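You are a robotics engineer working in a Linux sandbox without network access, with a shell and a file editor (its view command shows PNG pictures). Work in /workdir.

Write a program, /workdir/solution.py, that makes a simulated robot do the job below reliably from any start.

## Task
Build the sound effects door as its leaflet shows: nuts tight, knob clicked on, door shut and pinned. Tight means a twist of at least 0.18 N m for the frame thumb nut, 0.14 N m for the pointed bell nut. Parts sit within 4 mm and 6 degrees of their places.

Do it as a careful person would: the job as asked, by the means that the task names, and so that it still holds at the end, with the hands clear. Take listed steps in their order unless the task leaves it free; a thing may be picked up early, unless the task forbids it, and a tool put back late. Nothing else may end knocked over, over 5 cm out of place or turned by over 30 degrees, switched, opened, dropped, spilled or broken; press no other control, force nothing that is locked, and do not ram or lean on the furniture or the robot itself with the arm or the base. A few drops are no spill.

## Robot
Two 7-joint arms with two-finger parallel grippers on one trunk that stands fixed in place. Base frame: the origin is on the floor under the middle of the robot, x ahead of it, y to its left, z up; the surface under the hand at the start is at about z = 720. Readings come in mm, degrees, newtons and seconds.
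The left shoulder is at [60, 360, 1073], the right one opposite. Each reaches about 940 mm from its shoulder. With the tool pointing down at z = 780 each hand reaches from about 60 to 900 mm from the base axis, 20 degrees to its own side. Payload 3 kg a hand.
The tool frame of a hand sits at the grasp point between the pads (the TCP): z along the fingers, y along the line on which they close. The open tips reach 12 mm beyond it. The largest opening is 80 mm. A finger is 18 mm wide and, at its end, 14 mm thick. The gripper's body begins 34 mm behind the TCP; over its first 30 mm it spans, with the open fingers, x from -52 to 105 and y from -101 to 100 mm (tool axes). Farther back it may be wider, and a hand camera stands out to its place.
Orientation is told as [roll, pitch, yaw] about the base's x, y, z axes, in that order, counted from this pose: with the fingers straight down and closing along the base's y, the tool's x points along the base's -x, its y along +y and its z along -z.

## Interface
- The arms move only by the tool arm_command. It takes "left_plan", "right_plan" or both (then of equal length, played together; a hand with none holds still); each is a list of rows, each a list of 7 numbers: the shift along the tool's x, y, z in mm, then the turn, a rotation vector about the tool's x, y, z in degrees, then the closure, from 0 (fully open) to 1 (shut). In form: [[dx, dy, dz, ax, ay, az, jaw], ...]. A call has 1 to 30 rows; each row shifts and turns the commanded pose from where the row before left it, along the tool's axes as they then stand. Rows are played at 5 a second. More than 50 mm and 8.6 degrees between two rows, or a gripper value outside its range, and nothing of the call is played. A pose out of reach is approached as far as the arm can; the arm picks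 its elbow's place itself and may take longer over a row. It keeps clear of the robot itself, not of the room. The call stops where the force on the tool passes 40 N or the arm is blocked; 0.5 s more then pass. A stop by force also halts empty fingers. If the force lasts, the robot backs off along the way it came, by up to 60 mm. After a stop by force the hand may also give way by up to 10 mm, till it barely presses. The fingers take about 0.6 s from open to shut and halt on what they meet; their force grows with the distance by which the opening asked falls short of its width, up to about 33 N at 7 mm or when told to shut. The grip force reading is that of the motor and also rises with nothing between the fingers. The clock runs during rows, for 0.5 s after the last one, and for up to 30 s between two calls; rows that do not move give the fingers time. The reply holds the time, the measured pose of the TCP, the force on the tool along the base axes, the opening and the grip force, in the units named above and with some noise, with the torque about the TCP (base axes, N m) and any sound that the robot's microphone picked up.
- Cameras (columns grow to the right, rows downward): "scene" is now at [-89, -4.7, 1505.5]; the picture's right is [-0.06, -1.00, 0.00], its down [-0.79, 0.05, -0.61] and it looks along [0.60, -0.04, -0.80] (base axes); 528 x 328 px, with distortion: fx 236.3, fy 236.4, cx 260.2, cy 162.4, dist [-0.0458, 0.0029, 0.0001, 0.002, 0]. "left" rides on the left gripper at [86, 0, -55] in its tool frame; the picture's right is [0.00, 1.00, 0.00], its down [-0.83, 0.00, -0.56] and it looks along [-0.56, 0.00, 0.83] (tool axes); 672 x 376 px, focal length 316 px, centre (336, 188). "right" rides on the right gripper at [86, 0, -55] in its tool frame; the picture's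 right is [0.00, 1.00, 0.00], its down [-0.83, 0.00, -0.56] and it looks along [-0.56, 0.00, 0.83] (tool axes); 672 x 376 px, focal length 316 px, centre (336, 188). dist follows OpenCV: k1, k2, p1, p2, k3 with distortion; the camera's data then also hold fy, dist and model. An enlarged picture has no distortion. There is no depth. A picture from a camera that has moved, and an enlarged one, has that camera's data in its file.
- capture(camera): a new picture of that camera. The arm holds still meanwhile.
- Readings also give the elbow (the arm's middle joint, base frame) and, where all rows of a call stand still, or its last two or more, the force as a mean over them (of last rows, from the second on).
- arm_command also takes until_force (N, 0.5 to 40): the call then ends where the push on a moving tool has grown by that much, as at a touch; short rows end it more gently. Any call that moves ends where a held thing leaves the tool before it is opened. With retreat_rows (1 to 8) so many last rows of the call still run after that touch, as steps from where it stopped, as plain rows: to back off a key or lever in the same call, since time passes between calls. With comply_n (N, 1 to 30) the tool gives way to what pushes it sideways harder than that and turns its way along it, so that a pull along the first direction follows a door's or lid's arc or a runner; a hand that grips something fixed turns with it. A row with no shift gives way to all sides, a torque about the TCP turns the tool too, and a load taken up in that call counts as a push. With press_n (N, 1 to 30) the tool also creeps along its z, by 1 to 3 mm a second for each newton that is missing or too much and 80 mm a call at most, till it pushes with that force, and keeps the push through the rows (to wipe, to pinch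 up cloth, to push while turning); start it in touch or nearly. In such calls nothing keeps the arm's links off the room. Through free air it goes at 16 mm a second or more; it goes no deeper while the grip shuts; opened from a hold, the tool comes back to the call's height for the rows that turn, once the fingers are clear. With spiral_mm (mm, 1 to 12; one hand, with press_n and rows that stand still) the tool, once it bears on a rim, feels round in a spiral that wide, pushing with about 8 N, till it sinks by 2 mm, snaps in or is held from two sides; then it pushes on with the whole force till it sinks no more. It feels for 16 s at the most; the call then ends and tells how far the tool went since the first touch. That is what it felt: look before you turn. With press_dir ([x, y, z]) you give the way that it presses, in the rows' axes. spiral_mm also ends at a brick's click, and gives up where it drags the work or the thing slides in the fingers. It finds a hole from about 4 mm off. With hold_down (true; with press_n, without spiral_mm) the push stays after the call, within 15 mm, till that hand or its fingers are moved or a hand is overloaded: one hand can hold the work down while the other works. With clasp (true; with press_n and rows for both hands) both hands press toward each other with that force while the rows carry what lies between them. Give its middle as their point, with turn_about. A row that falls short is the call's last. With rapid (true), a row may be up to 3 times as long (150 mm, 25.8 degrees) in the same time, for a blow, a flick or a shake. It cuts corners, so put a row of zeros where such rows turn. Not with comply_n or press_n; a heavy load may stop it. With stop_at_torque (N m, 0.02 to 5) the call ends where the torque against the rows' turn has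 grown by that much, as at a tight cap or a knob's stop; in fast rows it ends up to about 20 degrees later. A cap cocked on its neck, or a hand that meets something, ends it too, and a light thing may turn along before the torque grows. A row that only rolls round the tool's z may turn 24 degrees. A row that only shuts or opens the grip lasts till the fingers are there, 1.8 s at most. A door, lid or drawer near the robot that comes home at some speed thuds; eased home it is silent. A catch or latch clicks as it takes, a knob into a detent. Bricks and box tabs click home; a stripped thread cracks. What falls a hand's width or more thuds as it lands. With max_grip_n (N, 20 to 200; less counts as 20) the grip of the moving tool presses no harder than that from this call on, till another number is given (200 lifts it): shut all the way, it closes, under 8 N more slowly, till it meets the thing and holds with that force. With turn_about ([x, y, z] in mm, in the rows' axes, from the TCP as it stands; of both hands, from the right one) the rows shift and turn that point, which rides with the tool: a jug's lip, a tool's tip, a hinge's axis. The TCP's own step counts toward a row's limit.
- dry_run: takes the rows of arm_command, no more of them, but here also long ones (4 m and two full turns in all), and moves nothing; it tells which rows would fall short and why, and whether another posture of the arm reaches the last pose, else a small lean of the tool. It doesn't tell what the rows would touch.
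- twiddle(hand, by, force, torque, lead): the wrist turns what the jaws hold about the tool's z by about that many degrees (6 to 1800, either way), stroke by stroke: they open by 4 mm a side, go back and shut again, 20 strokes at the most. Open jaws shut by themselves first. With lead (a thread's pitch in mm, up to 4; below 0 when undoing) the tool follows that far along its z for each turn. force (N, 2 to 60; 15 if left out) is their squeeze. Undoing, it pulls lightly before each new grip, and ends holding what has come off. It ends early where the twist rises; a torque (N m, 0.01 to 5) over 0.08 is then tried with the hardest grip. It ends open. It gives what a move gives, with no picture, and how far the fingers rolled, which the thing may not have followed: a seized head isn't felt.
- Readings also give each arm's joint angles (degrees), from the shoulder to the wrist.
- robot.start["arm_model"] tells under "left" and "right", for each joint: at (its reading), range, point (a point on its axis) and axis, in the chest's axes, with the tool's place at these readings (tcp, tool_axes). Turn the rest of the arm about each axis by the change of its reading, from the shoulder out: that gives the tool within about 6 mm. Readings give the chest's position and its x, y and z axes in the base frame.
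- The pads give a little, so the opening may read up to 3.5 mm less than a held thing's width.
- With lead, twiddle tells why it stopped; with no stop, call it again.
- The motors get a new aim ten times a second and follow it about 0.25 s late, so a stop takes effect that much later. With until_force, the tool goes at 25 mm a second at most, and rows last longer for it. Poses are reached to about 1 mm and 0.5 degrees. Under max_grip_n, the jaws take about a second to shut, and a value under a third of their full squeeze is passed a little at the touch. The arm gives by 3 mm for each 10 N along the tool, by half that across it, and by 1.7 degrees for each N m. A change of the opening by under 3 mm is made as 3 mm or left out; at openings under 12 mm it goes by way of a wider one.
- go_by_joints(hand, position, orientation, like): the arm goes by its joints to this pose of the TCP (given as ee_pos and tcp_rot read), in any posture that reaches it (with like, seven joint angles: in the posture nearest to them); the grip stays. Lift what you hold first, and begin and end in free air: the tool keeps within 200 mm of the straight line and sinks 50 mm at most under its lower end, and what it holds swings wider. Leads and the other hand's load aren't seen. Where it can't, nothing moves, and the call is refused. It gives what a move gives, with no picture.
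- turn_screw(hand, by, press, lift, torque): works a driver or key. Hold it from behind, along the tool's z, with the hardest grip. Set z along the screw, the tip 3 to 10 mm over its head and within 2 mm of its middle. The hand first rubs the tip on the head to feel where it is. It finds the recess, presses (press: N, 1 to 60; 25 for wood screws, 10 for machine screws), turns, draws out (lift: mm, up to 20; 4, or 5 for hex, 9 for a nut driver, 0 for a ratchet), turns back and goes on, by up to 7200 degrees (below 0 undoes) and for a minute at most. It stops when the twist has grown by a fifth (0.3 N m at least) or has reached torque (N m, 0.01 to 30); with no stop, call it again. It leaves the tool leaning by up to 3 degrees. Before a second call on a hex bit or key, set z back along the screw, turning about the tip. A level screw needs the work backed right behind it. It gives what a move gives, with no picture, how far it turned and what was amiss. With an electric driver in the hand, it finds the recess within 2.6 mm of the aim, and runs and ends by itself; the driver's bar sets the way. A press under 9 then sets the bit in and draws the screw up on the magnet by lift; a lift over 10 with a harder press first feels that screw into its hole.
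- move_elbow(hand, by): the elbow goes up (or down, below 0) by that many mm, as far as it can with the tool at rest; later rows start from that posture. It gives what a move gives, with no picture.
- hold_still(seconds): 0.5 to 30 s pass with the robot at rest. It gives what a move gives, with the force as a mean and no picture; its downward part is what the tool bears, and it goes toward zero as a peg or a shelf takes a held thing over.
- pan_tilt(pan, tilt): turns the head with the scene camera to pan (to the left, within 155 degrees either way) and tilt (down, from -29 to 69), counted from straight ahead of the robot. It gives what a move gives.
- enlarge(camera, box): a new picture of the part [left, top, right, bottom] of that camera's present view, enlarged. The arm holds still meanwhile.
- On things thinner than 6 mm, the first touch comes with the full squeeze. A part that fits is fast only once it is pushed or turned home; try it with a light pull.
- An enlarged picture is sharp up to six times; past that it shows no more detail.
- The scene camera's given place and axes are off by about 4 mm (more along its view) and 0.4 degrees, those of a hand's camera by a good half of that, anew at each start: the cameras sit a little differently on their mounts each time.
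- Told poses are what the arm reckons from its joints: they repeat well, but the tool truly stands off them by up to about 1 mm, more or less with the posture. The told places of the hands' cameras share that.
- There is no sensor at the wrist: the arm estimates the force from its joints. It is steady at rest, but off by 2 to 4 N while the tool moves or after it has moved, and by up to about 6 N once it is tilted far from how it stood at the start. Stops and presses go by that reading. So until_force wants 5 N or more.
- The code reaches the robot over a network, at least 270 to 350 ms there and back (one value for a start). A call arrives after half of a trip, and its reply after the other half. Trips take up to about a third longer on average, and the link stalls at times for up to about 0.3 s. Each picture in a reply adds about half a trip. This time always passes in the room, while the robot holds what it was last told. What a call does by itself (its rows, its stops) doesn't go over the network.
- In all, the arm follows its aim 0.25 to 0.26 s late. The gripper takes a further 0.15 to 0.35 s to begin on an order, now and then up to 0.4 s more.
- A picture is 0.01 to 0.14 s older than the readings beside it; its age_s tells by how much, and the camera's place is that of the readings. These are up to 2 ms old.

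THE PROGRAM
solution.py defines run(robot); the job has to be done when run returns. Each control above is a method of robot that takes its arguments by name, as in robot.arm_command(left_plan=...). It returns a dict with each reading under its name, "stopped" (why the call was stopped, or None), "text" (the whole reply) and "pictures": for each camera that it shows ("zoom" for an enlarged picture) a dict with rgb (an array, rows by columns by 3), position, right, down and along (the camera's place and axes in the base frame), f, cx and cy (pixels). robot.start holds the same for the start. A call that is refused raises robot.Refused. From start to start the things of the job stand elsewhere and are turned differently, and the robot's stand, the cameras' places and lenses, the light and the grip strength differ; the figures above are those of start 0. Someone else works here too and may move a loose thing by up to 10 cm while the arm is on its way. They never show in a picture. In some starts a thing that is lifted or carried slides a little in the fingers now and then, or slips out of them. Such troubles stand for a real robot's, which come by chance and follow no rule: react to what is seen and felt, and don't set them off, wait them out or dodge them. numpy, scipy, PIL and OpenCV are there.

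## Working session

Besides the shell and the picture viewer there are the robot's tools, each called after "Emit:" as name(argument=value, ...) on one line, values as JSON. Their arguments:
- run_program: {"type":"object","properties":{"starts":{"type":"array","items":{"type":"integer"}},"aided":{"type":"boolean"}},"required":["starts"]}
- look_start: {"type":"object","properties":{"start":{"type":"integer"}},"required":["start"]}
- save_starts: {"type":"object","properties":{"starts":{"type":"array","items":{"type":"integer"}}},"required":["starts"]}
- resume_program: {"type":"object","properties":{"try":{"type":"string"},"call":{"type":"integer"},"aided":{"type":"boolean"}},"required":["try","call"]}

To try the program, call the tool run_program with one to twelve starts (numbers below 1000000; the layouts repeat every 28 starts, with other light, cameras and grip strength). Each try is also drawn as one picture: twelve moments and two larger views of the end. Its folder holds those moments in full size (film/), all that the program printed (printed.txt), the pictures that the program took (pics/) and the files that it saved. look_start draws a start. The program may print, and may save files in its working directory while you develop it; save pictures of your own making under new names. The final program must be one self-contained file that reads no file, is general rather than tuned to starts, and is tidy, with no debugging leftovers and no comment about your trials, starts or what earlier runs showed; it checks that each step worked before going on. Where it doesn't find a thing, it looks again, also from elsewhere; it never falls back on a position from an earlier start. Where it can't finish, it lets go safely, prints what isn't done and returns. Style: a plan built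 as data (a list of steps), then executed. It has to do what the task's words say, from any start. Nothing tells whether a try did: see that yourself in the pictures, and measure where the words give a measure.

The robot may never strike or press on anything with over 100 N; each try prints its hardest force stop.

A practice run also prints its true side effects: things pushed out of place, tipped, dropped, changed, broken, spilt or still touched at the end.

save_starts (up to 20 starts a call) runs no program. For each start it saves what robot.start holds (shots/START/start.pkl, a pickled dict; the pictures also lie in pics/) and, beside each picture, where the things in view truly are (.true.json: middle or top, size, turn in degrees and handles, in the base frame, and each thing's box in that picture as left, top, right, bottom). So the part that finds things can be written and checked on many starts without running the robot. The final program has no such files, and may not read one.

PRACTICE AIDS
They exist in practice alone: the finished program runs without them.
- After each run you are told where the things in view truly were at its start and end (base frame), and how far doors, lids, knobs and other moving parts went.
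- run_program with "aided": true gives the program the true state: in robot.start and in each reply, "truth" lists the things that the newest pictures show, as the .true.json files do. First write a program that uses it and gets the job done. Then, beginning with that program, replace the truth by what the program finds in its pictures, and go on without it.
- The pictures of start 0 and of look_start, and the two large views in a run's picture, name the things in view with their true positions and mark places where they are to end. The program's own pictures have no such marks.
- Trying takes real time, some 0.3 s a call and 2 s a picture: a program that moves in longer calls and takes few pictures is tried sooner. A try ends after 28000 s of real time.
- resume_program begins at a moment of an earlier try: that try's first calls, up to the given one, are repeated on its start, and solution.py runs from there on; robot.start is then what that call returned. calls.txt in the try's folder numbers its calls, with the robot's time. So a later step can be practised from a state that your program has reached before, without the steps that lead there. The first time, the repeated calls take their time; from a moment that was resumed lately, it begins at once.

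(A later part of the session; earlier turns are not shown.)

```bash
cd /workdir; cat src/80_skills.py src/85_actions.py
```

```text
# ---------------------------------------------------------------- handling parts


def look_at(cell, arm, part, least=0.5):
    """Measures a part with a hand's camera, and tells whether it is where it was thought to be."""
    picture = arm.capture()
    closer = cell.enlarge(picture, part.middle(), 80) if part.kind in ROUND else []
    return not cell.measure([picture] + closer, [part], least=least)


def close_on(arm, part, grip, spin=np.eye(4)):
    tool = part.pose @ spin @ grip.tool
    arm.glide(tool @ shift(0, 0, -25))
    stopped = arm.line(tool, 4, until_force=7)["stopped"]
    if not stopped:
        arm.set_opening(0)
    if stopped or not grip.width - 5 < arm.opening < grip.width + 2:
        grip.cost += 1
        let_go(arm, grip)
        raise Trouble(f"the {arm.side} hand has not got the {part.name}")
    arm.load, arm.grip, arm.in_hand = part, grip, inv(grip.tool)


def let_go(arm, grip):
    arm.load = None
    arm.set_opening(grip.opening)
    arm.glide(arm.pose @ shift(0, 0, -STAND_OFF), 10)


def check_hold(cell, arm):
    if not look_at(cell, arm, arm.load):
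        raise Trouble(f"the {arm.load.name} is not seen in the {arm.side} hand")


def check_place(cell, arm, part):
    if not look_at(cell, arm, part, 0.4 if part.faint else 0.72):
        part.lose()
        raise Trouble(f"the {part.name} is not where it was")


def pick_up(cell, part, stand):
    arm = stand.arm
    arm.other.park()
    arm.set_opening(stand.grip.opening)
    arm.travel(stand.postures[0])
    part.spin(stand.symmetry)
    check_place(cell, arm, part)
    close_on(arm, part, stand.grip)
    arm.glide(shift(0, 0, LIFT) @ arm.pose, 8)
    check_hold(cell, arm)


def hand_over(cell, part, giver, taker, postures):
    giving, taking, spin = postures
    taker.arm.park()
    giver.arm.travel(giving[1])
    check_hold(cell, giver.arm)
    taker.arm.set_opening(taker.grip.opening)
    taker.arm.travel(taking[0])
    if not look_at(cell, taker.arm, part):
        raise Trouble(f"the {taker.arm.side} hand does not see the {part.name}")
    close_on(taker.arm, part, taker.grip, spin)
    let_go(giver.arm, giver.grip)
    part.spin(spin)
    giver.arm.park()
    check_hold(cell, taker.arm)


def fetch(cell, part, way):
    """Brings a part into the last hand of a way, and returns that stand."""
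    if not cell.holder(part):
        pick_up(cell, part, way.stands[0])
    for giver, taker, postures in zip(way.stands, way.stands[1:], way.meetings):
        hand_over(cell, part, giver, taker, postures)
    return way.stands[-1]


def set_down(cell, part, stand, spot, rest):
    """Lowers a held part till it meets the table, and lets it go."""
    arm, pose = stand.arm, spot @ rest @ stand.symmetry
    arm.other.park()
    arm.travel(stand.postures[2])
    height = 8 if look_at(cell, arm, part) else 30
    arm.glide(shift(0, 0, height) @ pose @ inv(arm.in_hand))
    if not arm.line(shift(0, 0, -height) @ pose @ inv(arm.in_hand), 1.5, until_force=5)["stopped"]:
        raise Trouble(f"the {part.name} meets no table")
    part.pose, part.rest = pose, rest @ stand.symmetry
    let_go(arm, stand.grip)
    check_place(cell, arm, part)


def move_to_better_spot(cell, step, cost_as_it_lies=np.inf):
    """Tells whether a better spot for the step's part was found."""
    part, found = cell[step.part], way_to_better_spot(cell, step, cost_as_it_lies)
    if found:
        way, spot, rest = found
        set_down(cell, part, fetch(cell, part, way), spot, rest)
    return bool(found)


def put_away(cell, arm):
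    """Sets a hand's load down on a free spot: lying if the hand can lay it, or else as it hangs."""
    part = arm.load
    for rest in RESTS[part.kind] + [resting(part.kind, part.pose[2, :3])]:
        for spot in free_spots(cell, part, rest)[:20]:
            for stand in picks(cell, part, spot @ rest, [arm.grip]):
                if stand.arm is arm:
                    return set_down(cell, part, stand, spot, rest)
    raise Trouble(f"no free spot is found for the {part.name}")


# ---------------------------------------------------------------- fitting parts


class Fitting:
    """The work on one step, once a hand holds its part."""

    def __init__(self, cell, step, stand):
        self.cell, self.step, self.stand, self.planned_seat = cell, step, stand, step.seat(cell)
        self.arm, self.part = stand.arm, cell[step.part]

    def tool(self, height, aside=(0, 0, 0)):
        """The tool's pose with the part so high over its seat."""
        over = shift(np.add(aside, height * Z))
        return self.step.seat(self.cell) @ over @ self.stand.symmetry @ inv(self.arm.in_hand)

    def height(self):
        return apply(inv(self.step.seat(self.cell)), self.part.pose[:3, 3])[2]

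    def pictures(self, arm, closely=True):
        picture = arm.capture()
        marks = apply(self.part.pose, self.step.marks) if closely else ()
        return [picture] + [closer for mark in marks for closer in self.cell.enlarge(picture, mark, 75)]

    def measure(self, pictures):
        """Measures the part and all that is built."""
        things = [self.part] + [thing for thing in self.cell.built() if thing is not self.part]
        unseen = self.cell.measure(pictures, things, needed=[self.part, self.cell[self.step.host]])
        if unseen:
            raise Trouble(f"the {unseen[0].name} is not where it should be")

    def look(self, closely=True):
        self.measure(self.pictures(self.arm, closely) + self.pictures(self.arm.other, closely))

    def hover(self, posts):
        """Brings the part to just over its place and measures it there."""
        watcher = self.arm.other
        watcher.park()
        self.arm.travel(self.stand.postures[0])
        watcher.travel(posts[-1])
        self.look(closely=False)
        self.arm.glide(self.tool(self.step.depth + HOVER, self.step.lead_in))
        self.arm.glide(self.tool(self.step.depth + HOVER), 8)
        pictures = self.pictures(self.arm)
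        for posture in posts[::-1]:
            watcher.travel(posture)
            pictures += self.pictures(watcher)
        self.measure(pictures)

    def enter(self, down_to, force):
        self.arm.glide(self.tool(self.step.depth + 3), 3)
        return self.arm.line(self.tool(down_to), 2, until_force=force)

    def release(self):
        self.part.fitted_by = self.step
        let_go(self.arm, self.stand.grip)

    def lower(self):
        self.enter(self.step.drop or -2.5, 12)
        if self.height() > self.step.drop + 2.5:
            raise Trouble(f"the {self.part.name} does not go in")
        self.release()
        self.part.pose = self.step.seat(self.cell) @ self.stand.symmetry

    def hang(self):
        self.enter(-2, 12)
        if self.height() > 2.5:
            raise Trouble("the door does not go onto its pintles")
        self.arm.line(door_seat(self.cell, self.cell.ajar - NEARLY_SHUT) @ inv(self.arm.in_hand), 2)
        self.release()

    def click(self):
        """Squeezes the knob home between its hand and the other hand's fingertips behind the door."""
        worker, backer, seat, postures = self.arm, self.arm.other, self.step.seat(self.cell), self.stand.backing
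        push, moved = -seat[:3, 2], seat @ inv(self.planned_seat)
        backer.set_opening(0)
        backer.travel(postures[0])
        backer.glide(shift(-8.5 * push) @ moved @ backer.tool(postures[1]), 5)
        self.enter(2, 8)
        if self.height() > 5:
            raise Trouble("the knob does not go onto its spindle")
        aims, before = {arm: arm.pose[:3, 3] for arm in (worker, backer)}, worker.reading("ft_force")
        moves, heard = {worker: 1.2 * push, backer: -1.0 * push}, None
        while not heard and (before - worker.reading("ft_force")) @ push < 34 and self.height() > -10:
            heard = self.cell.nudge(moves).get("heard")
            aims = {arm: aims[arm] + moves[arm] for arm in aims}
        self.cell.nudge({arm: ((arm.pose[:3, 3] - aims[arm]) @ push + 3 * (arm is backer)) * push for arm in aims}, 3)
        backer.glide(backer.tool(postures[0]))
        if not heard:
            raise Trouble("the knob does not click")
        self.part.fast = True
        self.release()

    def bolt(self):
        """Sets the pin into the hasp, leads the hasp over the latch and lets the pin drop through both."""
        self.enter(PIN_SHANK - 6.5, 8)
        if self.height() > PIN_SHANK - 4.5:
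            raise Trouble("the pin does not go into the hasp")
        self.cell.move(self.cell["door"], door_seat(self.cell, 0))
        latch = apply(self.cell["latch post"].pose, LATCH_EYE)
        aside = apply(inv(self.step.seat(self.cell)), latch) * (1, 1, 0)
        self.arm.line(self.tool(PIN_SHANK - 7.5, aside), 1.5, until_force=8)
        self.arm.line(self.tool(self.step.drop, aside), 2, until_force=8)
        if self.height() > self.step.drop + 2:
            raise Trouble("the pin does not go into the latch")
        self.release()
        self.part.pose = self.step.seat(self.cell) @ self.stand.symmetry

    def screw(self):
        """Sets a nut on its stud and turns it tight."""
        self.enter(2, 6)
        if self.height() > self.step.depth - 2.5:
            raise Trouble(f"the {self.part.name} does not go onto its stud")
        self.part.fitted_by, self.arm.load = self.step, None
        self.tighten()

    def tighten(self):
        """Takes a nut that stands on its stud anew along the stud's axis and turns it tight."""
        arm, grip = self.arm, self.stand.grip
        arm.set_opening(grip.opening)
        arm.glide(self.step.seat(self.cell) @ shift(0, 0, self.height() + 1) @ self.stand.symmetry @ grip.tool, 4)
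        arm.other.park()
        before = arm.pose[2, 3]
        self.part.fast = twiddle_tight(arm, self.step.torque)
        self.part.pose = shift(0, 0, arm.pose[2, 3] - before) @ self.part.pose
        self.release()
        if not self.part.fast:
            raise Trouble(f"the {self.part.name} does not get tight")
        self.part.pose = self.step.seat(self.cell) @ self.stand.symmetry

    def carry_out(self, posts):
        self.hover(posts)
        try:
            self.step.drive(self)
        except Trouble:
            if self.arm.load:
                self.arm.line(self.tool(self.step.depth + HOVER), 3)
            raise


def twiddle_tight(arm, torque):
    """Turns a nut till its twist is well over the given torque, and tells whether that came about."""
    for margin in (1.4, 1.4, 1.4, 1.4, 1.2):
        reply = arm.cell.call("twiddle", hand=arm.side, by=1080, torque=margin * torque, lead=1.0)
        arm.jaw = 1 - arm.opening / 80
        if reply["stopped"]:
            return "torque asked for" in reply["stopped"]
    return False


# ---------------------------------------------------------------- the actions of the plan


def bring_within_reach(cell, step):
    """Moves a part to a better spot now, if it can, where it could not be fitted well from where it lies."""
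    part = cell[step.part]
    with foreseeing(cell, step):
        cost = np.inf if cell.holder(part) else way_to_fit(cell, step).cost
    part.handy = cost < GOOD_ENOUGH or move_to_better_spot(cell, step, cost)
    if cell.holder(part):
        put_away(cell, cell.holder(part))


def look_over(cell, part):
    """Pictures of a part from wherever a hand sees it well."""
    picture = hand_view(cell, part.middle(), 280, 50)
    if picture is None:
        raise Trouble(f"no hand can see the {part.name}")
    return [picture] + cell.enlarge(picture, part.middle(), 140)


def seen_on_frame(cell, part, pictures, least=0.5):
    things = [part] + [thing for thing in cell.built() if thing is not part]
    return not cell.measure(pictures, things, needed=[part], least=least)


def inspect(cell, step, pictures):
    """Checks that a part sits in its place."""
    part = cell[step.part]
    if not seen_on_frame(cell, part, pictures):
        part.lose()
        raise Trouble(f"the {part.name} is not seen in its place")
    error = inv(step.seat(cell)) @ part.pose
    if np.linalg.norm(apply(error, step.pivot) - step.pivot) > 3 or angle_between(error[:3, 2], Z) > 5:
        part.fast = False
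        if not step.torque:
            part.rest_as_it_is()
        raise Trouble(f"the {part.name} is not home")


def found_in_place(cell, step):
    """Whether a part that was lost close to its place is there after all, or on the way in."""
    part, seat = cell[step.part], step.seat(cell)
    if np.linalg.norm(apply(seat, part.centre) - part.last_seen) > 100 or step.backed and not part.fast:
        return False
    with supposing(cell):
        part.pose = seat
        pictures = look_over(cell, part)
    for height in np.arange(0, step.depth, 5):
        part.pose, part.fitted_by = seat @ shift(0, 0, height), step
        if seen_on_frame(cell, part, pictures, CONFIRMED):
            return True
    part.pose, part.fitted_by = None, None
    return False


def tighten_again(cell, step):
    stand = min(placings(cell, step), key=lambda stand: stand.cost, default=None)
    if not stand:
        raise Trouble(f"no hand reaches the {step.part}")
    fitting = Fitting(cell, step, stand)
    stand.arm.travel(stand.postures[0])
    fitting.measure(fitting.pictures(stand.arm))
    fitting.tighten()


def fit_part(cell, step):
    part = cell[step.part]
    if part.fitted_by:
        if step.torque and not part.fast:
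            tighten_again(cell, step)
        return inspect(cell, step, look_over(cell, part))
    way, posts = watched_way(cell, step)
    if not way and move_to_better_spot(cell, step):
        way, posts = watched_way(cell, step)
    if not way:
        raise Trouble(f"no way is found to fit the {part.name}")
    fitting = Fitting(cell, step, way.stands[-1])
    fetch(cell, part, way)
    fitting.carry_out(posts)
    inspect(cell, step, fitting.pictures(fitting.arm) + fitting.pictures(fitting.arm.other, not step.torque))
    fitting.arm.other.park()


def door_ajar(cell):
    return -azimuth((inv(cell["hinge post"].pose) @ cell["door"].pose)[:2, 0])


def shut_door(cell, step):
    """Takes an open door by its top and swings it to."""
    door = cell["door"]
    if door_ajar(cell) < NEARLY_SHUT + 2:
        return
    stand = min(swings(cell, door_ajar(cell)), key=lambda stand: stand.cost, default=None)
    if not stand:
        raise Trouble("no hand can shut the door")
    arm = stand.arm
    arm.other.park()
    arm.set_opening(stand.grip.opening)
    arm.travel(stand.postures[0])
    if cell.measure([arm.capture()], cell.built(), needed=[door]):
        raise Trouble("the door is not where it was")
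    close_on(arm, door, stand.grip)
    start, ajar = arm.pose, door_ajar(cell)
    try:
        arm.expect_free(arm.play([door_seat(cell, angle) @ inv(door_seat(cell, ajar)) @ start
                                  for angle in np.linspace(ajar, 0.5, int(ajar / 2) + 2)[1:]]))
    finally:
        let_go(arm, stand.grip)
    if cell.measure([arm.capture()], cell.built(), needed=[door]) or door_ajar(cell) > NEARLY_SHUT + 2:
        raise Trouble("the door is not shut")
```

```bash
cd /workdir; cat src/00_head.py src/30_parts.py src/90_plan.py src/95_run.py
```

```text
"""Builds the sound effects door as its leaflet shows.

Lengths are in mm and angles in degrees; poses are 4x4 matrices in the base frame.
Seen from the front of the finished door, a part's x points right, y back and z up.
"""
import contextlib
import functools
import itertools
from dataclasses import dataclass

import cv2
import numpy as np
from scipy.sparse.csgraph import dijkstra
from scipy.spatial import cKDTree
from scipy.spatial.transform import Rotation


# ---------------------------------------------------------------- the kit

SOCKET_X, SOCKET_Y = 70.0, 16.1
PLINTH_HEIGHT, POST_HEIGHT, TENON_LENGTH, STUD_TOP = 40.0, 165.2, 32.0, 195.2
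PINTLE = np.array([6.0, -22.5, 23.8])
KNUCKLE = np.array([-63.3, -14.55, 20.15])
HINGE_SPACING = 94.35
LATCH_EYE = np.array([-4.0, -27.9, 96.15])
HASP_EYE = np.array([66.35, -19.95, 101.5])
SPINDLE = shift(30.8, -7.85, 58.15) @ turn(X, 90)
DOOR_BACK = 13.85
DOOR_HEIGHT, LINTEL_HEIGHT, PILLAR_TOP, BELL_STUD_TOP = 157.0, 17.8, 39.3, 53.0
PIN_SHANK, PIN_LENGTH = 26.1, 42.0
DOME_SEAT, DOME_HEIGHT = 23.0, 18.4
LEAFLET_PAGE = shift(0, -94.2, 0) @ turn(X, -28.8)


def plinth_shape():
    shape = Shape().box((-115, -62.5, -38), (115, 62.5, 0), 1.4).outline((-45.1, -52.05, 0.5), (45.1, -21.9, 0.5))
    for x in (-SOCKET_X, SOCKET_X):
        shape.outline((x - 10, SOCKET_Y - 10, 0), (x + 10, SOCKET_Y + 10, 0))
    return shape


def post_shape():
    shape = Shape().box((-14, -14, 0), (14, 14, POST_HEIGHT), 1.0)
    shape.box((-9.9, -9.9, -TENON_LENGTH), (9.9, 9.9, 1), 1.0)
    return shape.lathe([(2.9, POST_HEIGHT), (2.9, STUD_TOP - 1.5), (1.7, STUD_TOP)])


def hinge_post_shape():
    shape = post_shape()
    for low, tip in ((0, 20.2), (HINGE_SPACING, 15.2)):
        at = shift(PINTLE + low * Z)
        shape.box((-13, 7.15, -17), (6.9, 8.5, -0.9), at=at).box((-5.8, -4.9, -6.75), (5.8, 8.5, 0), 0.5, at)
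        shape.lathe([(2.5, 0), (2.5, tip - 2), (1.3, tip)], at)
    return shape


def latch_post_shape():
    shape = post_shape().box((-23.1, -0.8, 3.8), (-13, 7, 161.4), 0.7).box((-13, -15, 74.3), (6.8, -14, 96.1))
    at = shift(LATCH_EYE)
    return shape.lathe([(7.75, -8.1), (7.75, 0)], at).ring(4.7, 0, at=at)


def door_shape():
    shape = Shape().box((-52.6, -6, 0), (52.6, 6, DOOR_HEIGHT), 0.7)
    for low in (0, HINGE_SPACING):
        at = shift(KNUCKLE + low * Z)
        shape.lathe([(6.2, 0), (6.2, 11)], at).ring(3.4, 11, at=at).box((13.3, 6.55, 0.8), (44.1, 9, 11.6), at=at)
    at = shift(HASP_EYE)
    shape.lathe([(7.8, -7), (7.8, 0)], at).ring(4.6, 0, at=at).box((26.7, -8, 92), (52, -5, 103.5))
    return shape.lathe([(11, -2.8), (11, 0)], SPINDLE).lathe([(2.75, 0), (2.75, 8.3), (1.75, 9.3)], SPINDLE)


def lintel_shape():
    shape = Shape().box((-98, -14, 0), (98, 14, LINTEL_HEIGHT))
    for x in (-SOCKET_X, SOCKET_X):
        shape.ring(3.8, LINTEL_HEIGHT, at=shift(x, 0, 0))
    shape.lathe([(6.8, LINTEL_HEIGHT), (6.8, PILLAR_TOP - 1), (5.8, PILLAR_TOP)])
    return shape.lathe([(3, PILLAR_TOP), (3, BELL_STUD_TOP - 1.5), (2, BELL_STUD_TOP)]).ring(2, BELL_STUD_TOP)


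def dome_shape():
    shape = Shape().lathe([(25, 0), (25, 9.2), (21.1, 14.8), (11.9, 18.4)]).ring(25, 9.2, (1, 0), (0.8, 0.6))
    return shape.ring(11.9, 18.4).ring(3.1, 18.4, crease=2.0)


def rest_shape():
    shape = Shape().box((-40, -30, 0), (40, 30, 7.2), 0.7)
    return shape.box((-40, -16.6, 7), (40, -6.85, 23.6), 0.7).box((-40, 6.85, 7), (40, 16.6, 23.6), 0.7)


def leaflet_shape():
    shape = Shape().box((-210, 0, 0), (210, 2, 300), at=LEAFLET_PAGE).box((65, -0.1, 12), (190, 0, 81), at=LEAFLET_PAGE)
    return shape.box((-200, 0, 0), (200, 2, 262), at=shift(0, 94, 0) @ turn(X, 10), edges=False)


SHAPES = {
    "plinth": plinth_shape(),
    "hinge post": hinge_post_shape(),
    "latch post": latch_post_shape(),
    "door": door_shape(),
    "lintel": lintel_shape(),
    "thumb nut": Shape().lathe([(7.7, 0), (7.7, 4.2)]).lathe([(12.9, 4.2), (12.9, 15)]).ring(3.05, 15),
    "bell nut": Shape().lathe([(10.75, 0), (10.75, 14.2), (6.7, 20.4), (0.9, 23.5)]),
    "dome": dome_shape(),
    "knob": Shape().lathe([(7.9, 0), (7.9, 12)]).lathe([(10, 12), (13.45, 13.7), (13.45, 22.5), (12.9, 23.8),
                                                        (8.2, 26.5)]),
    "pin": Shape().lathe([(1.4, 0), (2.8, 4), (2.8, PIN_SHANK)]).lathe([(6.7, PIN_SHANK), (6.7, 40.5),
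                                                                        (5.4, PIN_LENGTH)]),
    "door rest": rest_shape(),
    "pin block": Shape().box((-18, -18, 0), (18, 18, 30), 1.0).outline((-3.3, -3.3, 30), (3.3, 3.3, 30)),
    "leaflet": leaflet_shape(),
}
ROUND = ("thumb nut", "bell nut", "dome", "knob", "pin")


def resting(kind, up):
    """A part's pose over the spot of the table on which it rests with this direction up."""
    turned, edges = align(up, Z), SHAPES[kind].edges
    points = apply(turned, np.vstack([edges[:, :3] + edges[:, 12:13] * edges[:, i:i + 3] for i in (6, 9)]))
    low, high = points.min(axis=0), points.max(axis=0)
    return shift(-(low[0] + high[0]) / 2, -(low[1] + high[1]) / 2, -low[2]) @ turned


def on_table(x, y, yaw):
    return shift(x, y, TABLE_Z) @ turn(Z, yaw)


STABLE_UPS = {  # the directions that can point up as a part lies on a level top, the usual one first
    "hinge post": (-Y, X, -X, (0.69, 0.72, 0)),
    "latch post": (-Y, -X, (0.93, 0.36, 0), (0, 0.98, 0.21)),
    "door": (-Y, (0.05, 1, 0)),
    "lintel": (Z, Y, (0.34, 0, -0.94)),
    "thumb nut": (Z, -Z, X),
    "bell nut": (Z, X, (0.84, 0, -0.55)),
    "dome": (Z, -Z),
    "knob": (Z, -Z, X, (0.93, 0, 0.38)),
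    "pin": (X, -Z),
}
RESTS = {kind: [resting(kind, up) for up in ups] for kind, ups in STABLE_UPS.items()}
LAID_OUT = ({kind: RESTS.get(kind, [np.eye(4)])[0] for kind in SHAPES}
            | {"plinth": shift(0, 0, PLINTH_HEIGHT), "door": shift(0, 0, 8)})


class Thing:
    """A part of the kit, or something that stands beside it."""

    def __init__(self, name, kind):
        self.name, self.kind, self.shape = name, kind, SHAPES[kind]
        self.skin = skin(self.shape.solids, 10.0 if kind == "leaflet" else 4.0)
        self.size, self.centre = np.ptp(self.skin, axis=0).max(), self.skin.mean(axis=0)
        spins = 12 if kind in ROUND else {"lintel": 2, "pin block": 4}.get(kind, 1)
        self.symmetries = np.array([turn(Z, 360 * i / spins) for i in range(spins)])
        self.pose, self.rest = None, LAID_OUT[kind]
        self.last_seen = None
        self.fitted_by = None   # the step in which it was put in its place
        self.handy = False      # whether it lies where it can well be fitted from
        self.fast = False       # whether it has been clicked on or turned tight
        self.faint = False      # whether it was once missed although it lay where it was thought to

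    def body(self):
        """Some points within its painted body."""
        if self.kind == "leaflet":
            page = itertools.product(range(-200, 201, 40), [0], range(8, 190, 30))
            return apply(LEAFLET_PAGE, [(x, y, z) for x, y, z in page if x < 50 or z > 90])
        cores = [(at, np.maximum(half - 1.5, 0.1), is_round) for at, half, is_round in self.shape.solids if half[0] > 5]
        return np.random.default_rng(0).permutation(skin(cores, 3.0))[:60]

    def surround(self, rest):
        """Points round it at which the table shows as it rests on a spot."""
        if self.kind == "leaflet":
            beside = [(x, 0, z) for x in (-222, 222) for z in range(20, 150, 30)]
            return apply(LEAFLET_PAGE, beside + [(x, 0, -12) for x in range(-200, 201, 30)])
        outward = np.array([heading(side) for side in range(0, 360, 15)])
        outline = apply(rest, self.skin) * (1, 1, 0)
        rim = outline[np.argmax(outline @ outward.T, axis=0)] + 8 * outward
        lengths = np.r_[0, np.cumsum(np.linalg.norm(np.roll(rim, -1, axis=0) - rim, axis=1))]
        evenly = np.linspace(0, lengths[-1], 25)[:-1]
        return np.transpose([np.interp(evenly, lengths, [*axis, axis[0]]) for axis in rim.T])

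    def lose(self):
        self.last_seen, self.pose, self.fitted_by, self.handy = self.middle(), None, None, False

    def spot(self):
        """The spot of the table on which it rests."""
        ground = self.pose @ inv(self.rest)
        return on_table(*ground[:2, 3], azimuth(ground[:3, 0]))

    def rest_as_it_is(self):
        """Takes it to be loose, and to rest in its present pose on whatever is under it."""
        if self.kind in ROUND:
            self.pose = self.pose @ turn(Z, azimuth(self.pose[2]))
        self.fitted_by, self.rest = None, inv(on_table(*self.middle()[:2], 0)) @ self.pose

    def spin(self, symmetry):
        """Counts its axes anew; it stays as it is."""
        self.pose, self.rest = self.pose @ symmetry, self.rest @ symmetry

    def yaws(self, rest, step):
        """The turns about the vertical that make a difference to it as it rests."""
        if abs(rest[2, 2]) < 0.99:
            return np.arange(0, 360, step)
        return np.arange(0, 360 / len(self.symmetries), 90 if self.kind in ROUND else step)

    def solids(self):
        return self.shape.placed(self.pose)

    def points(self):
        return apply(self.pose, self.skin)

    def middle(self):
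        return apply(self.pose, self.centre)


# ---------------------------------------------------------------- the plan


@dataclass(eq=False)
class Step:
    """One step of the leaflet. A part that is fitted goes in along its own -z."""
    title: str
    part: str
    host: str                       # what it is fitted to
    seat: object                    # its pose at the end of the step, as a function of the cell
    depth: float = 0                # how far it goes in from the first contact
    marks: tuple = ((0, 0, 0),)     # its points that make that contact
    drive: object = Fitting.lower   # how it is taken home
    action: object = fit_part
    tilt: float = 120               # how far the tool may lean from the part's axis
    lead_in: tuple = (0, 0, 35)     # from where it comes to hover over its seat
    backed: float = 0               # how far behind its seat the other hand takes the push
    torque: float = 0               # the twist (N m) from which it is tight
    drop: float = 0                 # how far short of its seat it may be let go
    pivot: tuple = (0, 0, 0)        # round which point it has play once it is in
    play: tuple = (0.5, 0.5, 1.5, 1, 1, 0.01)


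def on(host, pose):
    return lambda cell: cell[host].pose @ pose


def door_seat(cell, ajar=NEARLY_SHUT):
    return cell["hinge post"].pose @ shift(PINTLE) @ turn(Z, -ajar) @ shift(-KNUCKLE)


def lintel_seat(cell):
    left, right = (apply(cell[post].pose, POST_HEIGHT * Z) for post in ("hinge post", "latch post"))
    return shift((left + right) / 2) @ turn(Z, azimuth(right - left))


def post_step(post, x):
    return Step(f"stand the {post} in its socket", post, "plinth", on("plinth", shift(x, SOCKET_Y, 0)),
                TENON_LENGTH, ((0, 0, -TENON_LENGTH),), play=(0.3, 0.3, 1.5, 0.7, 0.7, 1))


def nut_step(nut, post):
    return Step(f"tighten a thumb nut on the {post}", nut, post, on(post, shift(0, 0, POST_HEIGHT + LINTEL_HEIGHT)),
                STUD_TOP - POST_HEIGHT - LINTEL_HEIGHT, drive=Fitting.screw, tilt=NUT_LEAN, torque=0.18)


HINGED = {"pivot": KNUCKLE, "play": (0.4, 0.4, 1.5, 0.4, 0.4, 4)}
PLAN = [
    post_step("hinge post", -SOCKET_X),
    post_step("latch post", SOCKET_X),
    Step("hang the door", "door", "hinge post", lambda cell: door_seat(cell, cell.ajar),
         20.2, (KNUCKLE, KNUCKLE + HINGE_SPACING * Z), Fitting.hang, lead_in=(0, -50, 0), **HINGED),
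    Step("click the knob on", "knob", "door", on("door", SPINDLE), 9.3, drive=Fitting.click, tilt=60, backed=DOOR_BACK),
    Step("shut the door", "door", "hinge post", door_seat, drive=None, action=shut_door, **HINGED),
    Step("pin the door", "pin", "door", on("door", shift(HASP_EYE - PIN_SHANK * Z)), PIN_SHANK, drive=Fitting.bolt,
         tilt=90, lead_in=(0, 0, 20), drop=9, pivot=(0, 0, PIN_SHANK), play=(0.5, 0.5, 1.5, 3, 3, 0.01)),
    Step("lay the lintel on the posts", "lintel", "plinth", lintel_seat, STUD_TOP - POST_HEIGHT,
         ((-SOCKET_X, 0, 0), (SOCKET_X, 0, 0)), tilt=20, play=(1, 1, 1.5, 0.5, 0.5, 0.5)),
    nut_step("first nut", "hinge post"),
    nut_step("second nut", "latch post"),
    Step("put the dome on", "dome", "lintel", on("lintel", shift(0, 0, DOME_SEAT)), BELL_STUD_TOP - DOME_SEAT, tilt=45),
    Step("tighten the bell nut", "bell nut", "lintel", on("lintel", shift(0, 0, DOME_SEAT + DOME_HEIGHT)),
         BELL_STUD_TOP - DOME_SEAT - DOME_HEIGHT, drive=Fitting.screw, tilt=NUT_LEAN, torque=0.14),
]


# ---------------------------------------------------------------- carrying out the plan

TRIES = 8


def feel_hands(cell):
    """Notes what has slipped out of a hand."""
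    for arm in cell.arms:
        if arm.load:
            arm.play([arm.pose] * 5)
            if arm.opening < 1.5:
                arm.load.lose()
                arm.load = None


def recover(cell, step, afresh):
    """Takes the hands away after trouble, and finds the frame and the step's part again."""
    feel_hands(cell)
    part, plinth = cell[step.part], cell["plinth"]
    arm = cell.holder(part)
    if arm and (afresh or not look_at(cell, arm, part)):
        put_away(cell, arm)
    if cell.measure([cell.overview()], cell.built(), needed=[plinth]):
        locate(cell, plinth, plinth.middle(), fallen=False)
    if part.pose is None and not found_in_place(cell, step):
        locate(cell, part, part.last_seen, fallen=True)
        part.faint = np.linalg.norm(part.middle() - part.last_seen) < 8


def persist(cell, action, step):
    for attempt in range(TRIES):
        try:
            if attempt:
                recover(cell, step, afresh=attempt % 3 == 0)
            return action(cell, step)
        except Trouble as trouble:
            print(f"Trouble with the step '{step.title}': {trouble}.")
    raise Trouble(f"the step '{step.title}' is given up")


def prepare(cell):
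    for _ in range(3):
        try:
            find_kit(cell)
            return choose_ajar(cell)
        except Trouble as trouble:
            print(f"Trouble with finding the kit: {trouble}.")
    raise Trouble("the kit is not found")


def stand_down(cell):
    """Sets down what is still held and takes the hands away."""
    for _ in range(TRIES):
        try:
            feel_hands(cell)
            for arm in cell.arms:
                if arm.load:
                    put_away(cell, arm)
            return cell.park()
        except Trouble as trouble:
            print(f"Trouble with clearing the hands: {trouble}.")


def run(robot):
    cell = Cell(robot)
    try:
        prepare(cell)
        for step in PLAN:
            for coming in PLAN[len(cell.done):]:
                if coming.drive and not cell[coming.part].handy:
                    persist(cell, bring_within_reach, coming)
            persist(cell, step.action, step)
            cell.done.append(step)
    except Trouble as trouble:
        print(f"Stopping: {trouble}.")
    stand_down(cell)
    left = [step.title for step in PLAN[len(cell.done):]]
    print(f"Not done: {'; '.join(left)}." if left else "The door is built, shut and pinned.")
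```

```bash
cd /workdir; cat src/55_grips.py src/60_arm.py
```

```text
# ---------------------------------------------------------------- ways to hold a part

NUT_LEAN = 6


class Grip:
    """A pose of the tool in a part's frame, with the openings on the part and clear of it."""

    def __init__(self, tool, width, cost):
        self.tool, self.width, self.opening, self.cost = tool, width, width + 9, cost
        self.tilt = angle_between(tool[:3, 2], -Z)
        self.fits = True    # whether the part may be fitted in this grip


def holds(point, closing, width, tilts, cost=0.0, untilted=-Z):
    """Pads round a point and closing along a line, with the tool tilted about that line (0 is from the top)."""
    found = []
    for tilt, side in itertools.product(tilts, (1, -1)):
        along, across = apply(turn(closing, tilt), untilted), side * closing
        pads = frame(np.array([np.cross(across, along), across, along]).T, point)
        found.append(Grip(pads @ shift(0, 0, -PAD_MIDDLE), width, cost))
    return found


def tip_drop(tilt):
    """How far the fingertips' lowest corner lies under the middle of the pads."""
    return 8.5 * abs(np.cos(np.radians(tilt))) + 8.75 * abs(np.sin(np.radians(tilt)))


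def upright_holds(width, tips, tilts=(0, 14, 25, 35, 45, 53)):
    """Holds on a round part that keep the fingertips so high over its foot; the last ones reach a little farther."""
    cases = [(0, tilt, tilt / 200) for tilt in tilts] + [(6.5, 45, 1.2)]
    return [grip for back, tilt, cost in cases for grip in holds((back, 0, tips + tip_drop(tilt)), Y, width, [tilt], cost)]


def nut_holds(width, tips):
    """A nut can still be turned by a tool that leans a little, if no upright one reaches it."""
    return upright_holds(width, tips) + holds((0, 0, tips + tip_drop(NUT_LEAN)), Y, width, [NUT_LEAN], 2.5)


def post_holds(x, y, width, middle):
    return (holds((x, y, 151), X, width, range(-120, 121, 15))
            + holds((x, y, middle), X, width, (70, 90, 110), 0.1)
            + holds((0, -1, -17), X, 20, (90, 105, 120, 135), 0.4))


def pin_holds():
    found = holds((0, 0, 42), Y, 13.5, (0, 10, 20), 0.1)
    for tilt in (40, 50, 65, 90, 115, 130):
        found += holds((tip_drop(90 - tilt) - 4.8, 0, 35), Y, 13.5, [tilt])
    for tilt in (65, 90, 115):
        found += holds((tip_drop(90 - tilt) - 4.8, 0, 14), Y, 5.6, [tilt], 0.3)
    for tilt in (0, 20, -20, 40, -40):
        found += holds((tip_drop(tilt) - 4.8, 0, PIN_LENGTH / 2), Z, PIN_LENGTH, [tilt], 0.8, -X)
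    return found


HOLDS = {
    "hinge post": post_holds(0, -1, 28, 75),
    "latch post": post_holds(-4.55, 1, 37, 45),
    "door": holds((0, 0, 146), Y, 12, (0, 15, 30, -15, -30)),
    "lintel": [grip for x in (36, -36, 52, -52, 87, -87) for tilt in (0, 20, -20)
               for grip in holds((x, 0, 3 + tip_drop(tilt)), Y, 28, [tilt], abs(x) / 300 + abs(tilt) / 200)],
    "thumb nut": nut_holds(25.5, 3.5),
    "bell nut": nut_holds(21.5, 3.0),
    "dome": upright_holds(50, 2.0),
    "knob": upright_holds(27, 9.0),
    "pin": pin_holds(),
}


PINCHES = {  # where else a part can be pinched: the point, the line of closing and the width
    "hinge post": [((0, 0, z), line, width) for z in (151, 75) for line, width in ((Y, 28), (unit(X - Y), 38.6))],
    "latch post": [(point, line, width) for z in (151, 45)
                   for point, line, width in (((-4.55, 1, z), X, 37), ((0, 0, z), Y, 28))],
    "door": [(KNUCKLE + (-1.5, 0, 5.5 + low), Z, 11) for low in (0, HINGE_SPACING)] + [(HASP_EYE - 3.5 * Z, Z, 7)],
    "lintel": [((x, 0, 9), line, width) for x in (36, -36, 87, -87) for line, width in ((Y, 28), (Z, LINTEL_HEIGHT))],
    "thumb nut": [((0, 0, 9.6), Y, 25.5), ((0, 0, 7.5), Z, 15)],
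    "bell nut": [((0, 0, 8), Y, 21.5), ((0, 0, 11.75), Z, 23.5)],
    "dome": [((0, 0, 4), Y, 50)],
    "knob": [((0, 0, 18), Y, 27), ((0, 0, 13.25), Z, 26.5)],
    "pin": [((0, 0, 33), Y, 13.5)],
}


def fallen_holds(kind):
    """Holds from above for each way in which a part can come to lie, with the fingertips clear of the table."""
    found = []
    for rest, (point, line, width) in itertools.product(RESTS[kind], PINCHES[kind]):
        slope = abs(rest[2, :3] @ line)
        if slope < 0.4 and rest is not LAID_OUT[kind]:
            up = unit(np.cross(np.cross(line, rest[2, :3]), line))
            depth = apply(rest, point)[2] - 2.5 - slope * (width / 2 + 19)
            for tilt in (0, 22, -22, 45, -45):
                found += holds(point + max(tip_drop(tilt) - depth, -2) * up, line, width, [tilt], 1 + abs(tilt) / 200, -up)
    if kind == "door":
        found += holds((0, 0, 11), Y, 12, (180, 150, 210), 1) + holds((-42, 0, 70), Y, 12, (-90, -120, -60), 1)
    for grip in found:
        grip.fits = False
    return found


def hands_of(grips, spin=np.eye(4), back=0.0):
    tools = spin @ np.array([grip.tool for grip in grips]) @ shift(0, 0, -back)
    return hand_solids(tools, [grip.opening for grip in grips])


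@functools.cache
def grips_for(kind):
    """All grips on a kind of part in which only the pads touch it."""
    grips = HOLDS[kind] + fallen_holds(kind)
    clear = Room(skin(SHAPES[kind].solids, 2.5)).clearance(hands_of(grips), table=False)
    return [grip for grip, room in zip(grips, clear) if room > 2.5]


@functools.cache
def partners(kind, first):
    """The grips in which a second hand can take a part from the first, with the part's spin between them."""
    room = Room(skin([solid for back in (0, 40) for solid in single(hands_of([first], back=back))], 6.0))
    found = {}
    for spin in [turn(Z, angle) for angle in ((180, 90, 0) if kind in ROUND else (0,))]:
        clear = np.min([room.clearance(hands_of(grips_for(kind), spin, back), 8, False) for back in (0, 40)], axis=0)
        found |= {grip: spin for grip, free in zip(grips_for(kind), clear) if free > 4}
    return found


# ---------------------------------------------------------------- moving an arm


class Trouble(Exception):
    """A step did not go as it should."""


def told_angles(tool):
    """A tool's roll, pitch and yaw as the robot counts them."""
    yaw = azimuth(-tool[:, 0])
    rest = turn(Z, -yaw) @ tool @ TOOL_DOWN
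    return [float(angle) for angle in (azimuth((rest[1, 1], -rest[1, 2])), azimuth((rest[0, 0], -rest[2, 0])), yaw)]


class Arm(Kinematics):
    """One arm with its gripper and its camera."""

    def __init__(self, cell, side):
        super().__init__(side, cell.robot.start)
        self.cell, self.side = cell, side
        self.jaw, self.lens, self.vias = 0.0, LENS, []
        self.load, self.grip, self.in_hand = None, None, None
        parking = shift(330, 520 if side == "left" else -520, 1100) @ TOOL_DOWN
        postures, strains = self.postures(parking[None])
        self.parked = postures[0, np.argmin(strains[0])]

    def reading(self, name):
        return np.array(self.cell.readings[f"{self.side}_{name}"], float)

    @property
    def pose(self):
        angles = Rotation.from_euler("xyz", self.reading("tcp_rot"), degrees=True)
        return frame(angles.as_matrix(), self.reading("ee_pos")) @ TOOL_DOWN

    @property
    def joints(self):
        return self.from_reading(self.reading("joint angles"))

    @property
    def opening(self):
        return float(self.reading("grip_width"))

    @property
    def other(self):
        return next(arm for arm in self.cell.arms if arm is not self)

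    def solids(self, joints, loaded=True):
        """The solids of the arm, its hand and its load, each with its poses for many postures."""
        tools = self.tool(np.atleast_2d(joints))
        load = carry(tools @ self.in_hand, self.load.shape.solids) if self.load and loaded else []
        return hand_solids(tools, self.opening) + load + self.link_solids(joints)

    def berth(self, joints=None):
        """The arm's solids as the other arm must reckon with them: the robot keeps its links well apart."""
        joints = self.joints if joints is None else joints
        links = [(poses, half + BERTH, is_round) for poses, half, is_round in self.link_solids(joints)]
        return self.solids(joints) + links

    def play(self, poses, **options):
        """Leads the tool through the poses, one a row, and returns the last reply."""
        steps = [twist(inv(a) @ b) for a, b in zip([self.pose] + list(poses), poses)]
        rows = [[*map(float, step), self.jaw] for step in steps]
        for first in range(0, len(rows), 30):
            reply = self.cell.call("arm_command", **{f"{self.side}_plan": rows[first:first + 30]}, **options)
            if reply["stopped"]:
                break
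        return reply

    def line(self, goal, stride=20.0, rest=0, **options):
        """Moves the tool straight to the goal, by about stride mm a row."""
        start = self.pose
        step = twist(inv(start) @ goal)
        rows = int(np.ceil(max(np.linalg.norm(step[:3]) / stride, np.linalg.norm(step[3:]) / 5, 1)))
        poses = [start @ from_twist(step * (i + 1) / rows) for i in range(rows)]
        return self.play(poses + [goal] * rest, **options)

    def expect_free(self, reply):
        if reply["stopped"]:
            raise Trouble(f"the {self.side} arm was stopped: {reply['stopped']}")

    def glide(self, goal, stride=15.0, **options):
        """Moves straight through free air."""
        self.expect_free(self.line(goal, stride, **options))

    def set_opening(self, opening, **options):
        jaw = float(np.clip(1 - opening / 80, 0, 1))
        if jaw != self.jaw or abs(opening - self.opening) > 3:
            self.jaw = jaw
            self.play([self.pose] * 2, **options)

    def way_out(self, joints, room, margin):
        """The nearest posture with enough room that a straight move reaches without coming closer to anything."""
        tool, here = self.tool(joints), room.clearance(self.solids(joints), margin)[0]
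        directions = [Z, -tool[:3, 2], *(unit(heading(side) + rise * Z) for rise in (2, 0.5) for side in range(0, 360, 45))]
        directions, postures = np.array(directions), np.tile(joints, (len(directions), 1))
        best, most = joints, here
        for length in range(12, 260, 12):
            if most >= margin or not len(directions):
                break
            goals = np.array([shift(length * direction) @ tool for direction in directions])
            postures, reached = self.solve(goals, postures, 6)
            clear = np.where(reached, room.clearance(self.solids(postures), margin), -np.inf)
            if clear.max() > most:
                best, most = postures[clear.argmax()], clear.max()
            directions, postures = directions[clear > here - 1.5], postures[clear > here - 1.5]
        return best, most

    def passes(self, a, b, room, margin):
        way = np.linspace(a, b, int(np.abs(b - a).max() / 2) + 2)
        return all(room.clearance(self.solids(way[part]), margin).min() >= margin
                   for part in (slice(len(way) // 10, None, 5), slice(None)))

    def detour(self, start, end, room, margin):
        """The shortest clear chain of postures from start to end, by way of raised and drawn back ones."""
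        between = start + np.clip(CHANCE.uniform(-0.6, 1.6, (90, 1)), 0, 1) * (end - start)
        tools = self.tool(between)
        tools[:, :3, 3] += CHANCE.uniform((-260, -140, -60), (40, 140, 280), (90, 3))
        vias, reached = self.solve(tools, between, 20, 0.2)
        vias = np.vstack([vias[reached & (self.strain(vias) < MOST_STRAIN)], self.parked, *self.vias[-12:]])
        nodes = np.vstack([start, end, vias[room.clearance(self.solids(vias), 50) >= margin + 3]])
        places = np.c_[nodes, self.tool(nodes)[:, :3, 3] / 4]
        lengths, clear = np.linalg.norm(places[:, None] - places, axis=2) + 15, set()
        for _ in range(250):
            nexts = dijkstra(lengths, indices=1, return_predecessors=True)[1]
            path = [0]
            while path[-1] not in (1, -9999):
                path.append(nexts[path[-1]])
            if path[-1] != 1:
                break
            for leg in sorted(set(zip(path, path[1:])) - clear):
                if not self.passes(*nodes[list(leg)], room, margin):
                    lengths[leg] = lengths[leg[::-1]] = np.inf
                    break
                clear.add(leg)
            else:
                self.vias += list(nodes[path[1:-1]])
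                return list(nodes[path])
        return None

    def route(self, source, goal, room, tightness=(0.85, 0.7, 0.55, 0.45)):
        """Postures that lead from one to another without touching anything, or None."""
        (start, first), (end, last) = (self.way_out(joints, room, 36) for joints in (source, goal))
        for margin in np.multiply(tightness, min(first, last)):
            way = [start, end] if self.passes(start, end, room, margin) else self.detour(start, end, room, margin)
            if way:
                return np.array([source, *way, goal])
        return None

    def travel(self, goal):
        """Takes the arm to a posture through free air, easing in and out."""
        if max(gap(self.pose, self.tool(goal))) < 2 and np.abs(goal - self.joints).max() < 25:
            return
        room = self.cell.room(self.other.berth())
        way = self.route(self.joints, goal, room)
        if way is None:
            legs = [self.route(self.joints, self.parked, room), self.route(self.parked, goal, room)]
            if any(leg is None for leg in legs):
                raise Trouble(f"the {self.side} arm finds no clear way")
            way = np.vstack(legs)
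        fine = np.vstack([np.linspace(a, b, 60) for a, b in zip(way, way[1:])])
        tools = self.tool(fine)
        steps = np.array([gap(a, b) for a, b in zip(tools, tools[1:])])
        cost = np.max([steps[:, 0] / 28, steps[:, 1] / 5.5, np.abs(np.diff(fine, axis=0)).max(axis=1) / 7], axis=0)
        along = np.r_[0, np.cumsum(cost)]
        share = np.linspace(0, 1, int(along[-1] * 1.05) + 3)[1:]
        marks = along[-1] * (share - 0.4 * np.sin(2 * np.pi * share) / (2 * np.pi))
        postures = np.array([np.interp(marks, along, joint) for joint in fine.T]).T
        self.expect_free(self.play(list(self.tool(postures))))
        if np.abs(goal - self.joints).max() > 25:
            self.take_posture(goal)

    def take_posture(self, goal):
        pose = self.tool(goal)
        self.expect_free(self.cell.call("go_by_joints", hand=self.side, position=pose[:3, 3].tolist(),
                                        orientation=told_angles(pose), like=self.to_reading(goal).tolist()))

    def waiting(self):
        """The posture in which the arm keeps out of the way; a load stays over the table."""
        if not self.load:
            return self.parked
        tools = np.array([shift(x, np.sign(self.shoulder[1]) * y, 1120) @ TOOL_DOWN
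                          for y in (480, 380, 280) for x in (400, 500, 600)])
        postures, strains = self.postures(tools[[np.argmax(self.cell.table.margin(tools[:, :3, 3]) > 70)]])
        return postures[0, np.argmin(strains[0])]

    def park(self):
        posture = self.waiting()
        if gap(self.pose, self.tool(posture))[0] > 20:
            self.travel(posture)

    def capture(self):
        data = self.cell.call("capture", camera=self.side)["pictures"][self.side]
        self.cell.readings[f"{self.side}_tcp_rot"] = told_angles(told_pose(data) @ inv(LENS))
        eye = (self.pose @ self.lens)[:3, 3]
        blockers = [solid for solid in self.cell.robot_solids() if distance_to(apply(inv(solid[0]), eye), *solid[1:]) > 20]
        return Picture(data, self.side, self.pose, self.lens, blockers)

    def rate(self, room, paths, openings):
        """Postures for short straight paths of tool poses, and their costs (infinite if one won't do)."""
        count, length = paths.shape[:2]
        postures, costs = np.zeros((count, length, 7)), np.full(count, np.inf)
        hands = hand_solids(paths.reshape(-1, 4, 4), np.repeat(np.broadcast_to(openings, count), length))
        left = np.flatnonzero(height_over_table(hands).reshape(count, length).min(axis=1) > 1.2)
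        if len(left):
            joints, strains = self.postures(paths[left, 0])
            postures[left, 0], costs[left] = joints[range(len(left)), strains.argmin(axis=1)], strains.min(axis=1)
        for k in range(1, length):
            left = np.flatnonzero(costs < MOST_STRAIN)
            if len(left):
                postures[left, k], reached = self.solve(paths[left, k], postures[left, k - 1], 18, 0.2)
                costs[left] = np.where(reached, np.maximum(costs[left], self.strain(postures[left, k])), np.inf)
        costs[costs >= MOST_STRAIN] = np.inf
        for k in range(length):
            left = np.flatnonzero(np.isfinite(costs))
            if len(left):
                hand = room.clearance([(poses[left * length + k], *rest) for poses, *rest in hands], 25, False)
                links = room.clearance(self.link_solids(postures[left, k]), 60)
                costs[left] += np.where(hand > 1.5, (np.maximum(12 - hand, 0) / 12) ** 3 + (25 - hand) / 200, np.inf)
                costs[left] += np.where(links > 20, ((60 - links) / 40) ** 2 / 2, np.inf)
        return postures, costs
```

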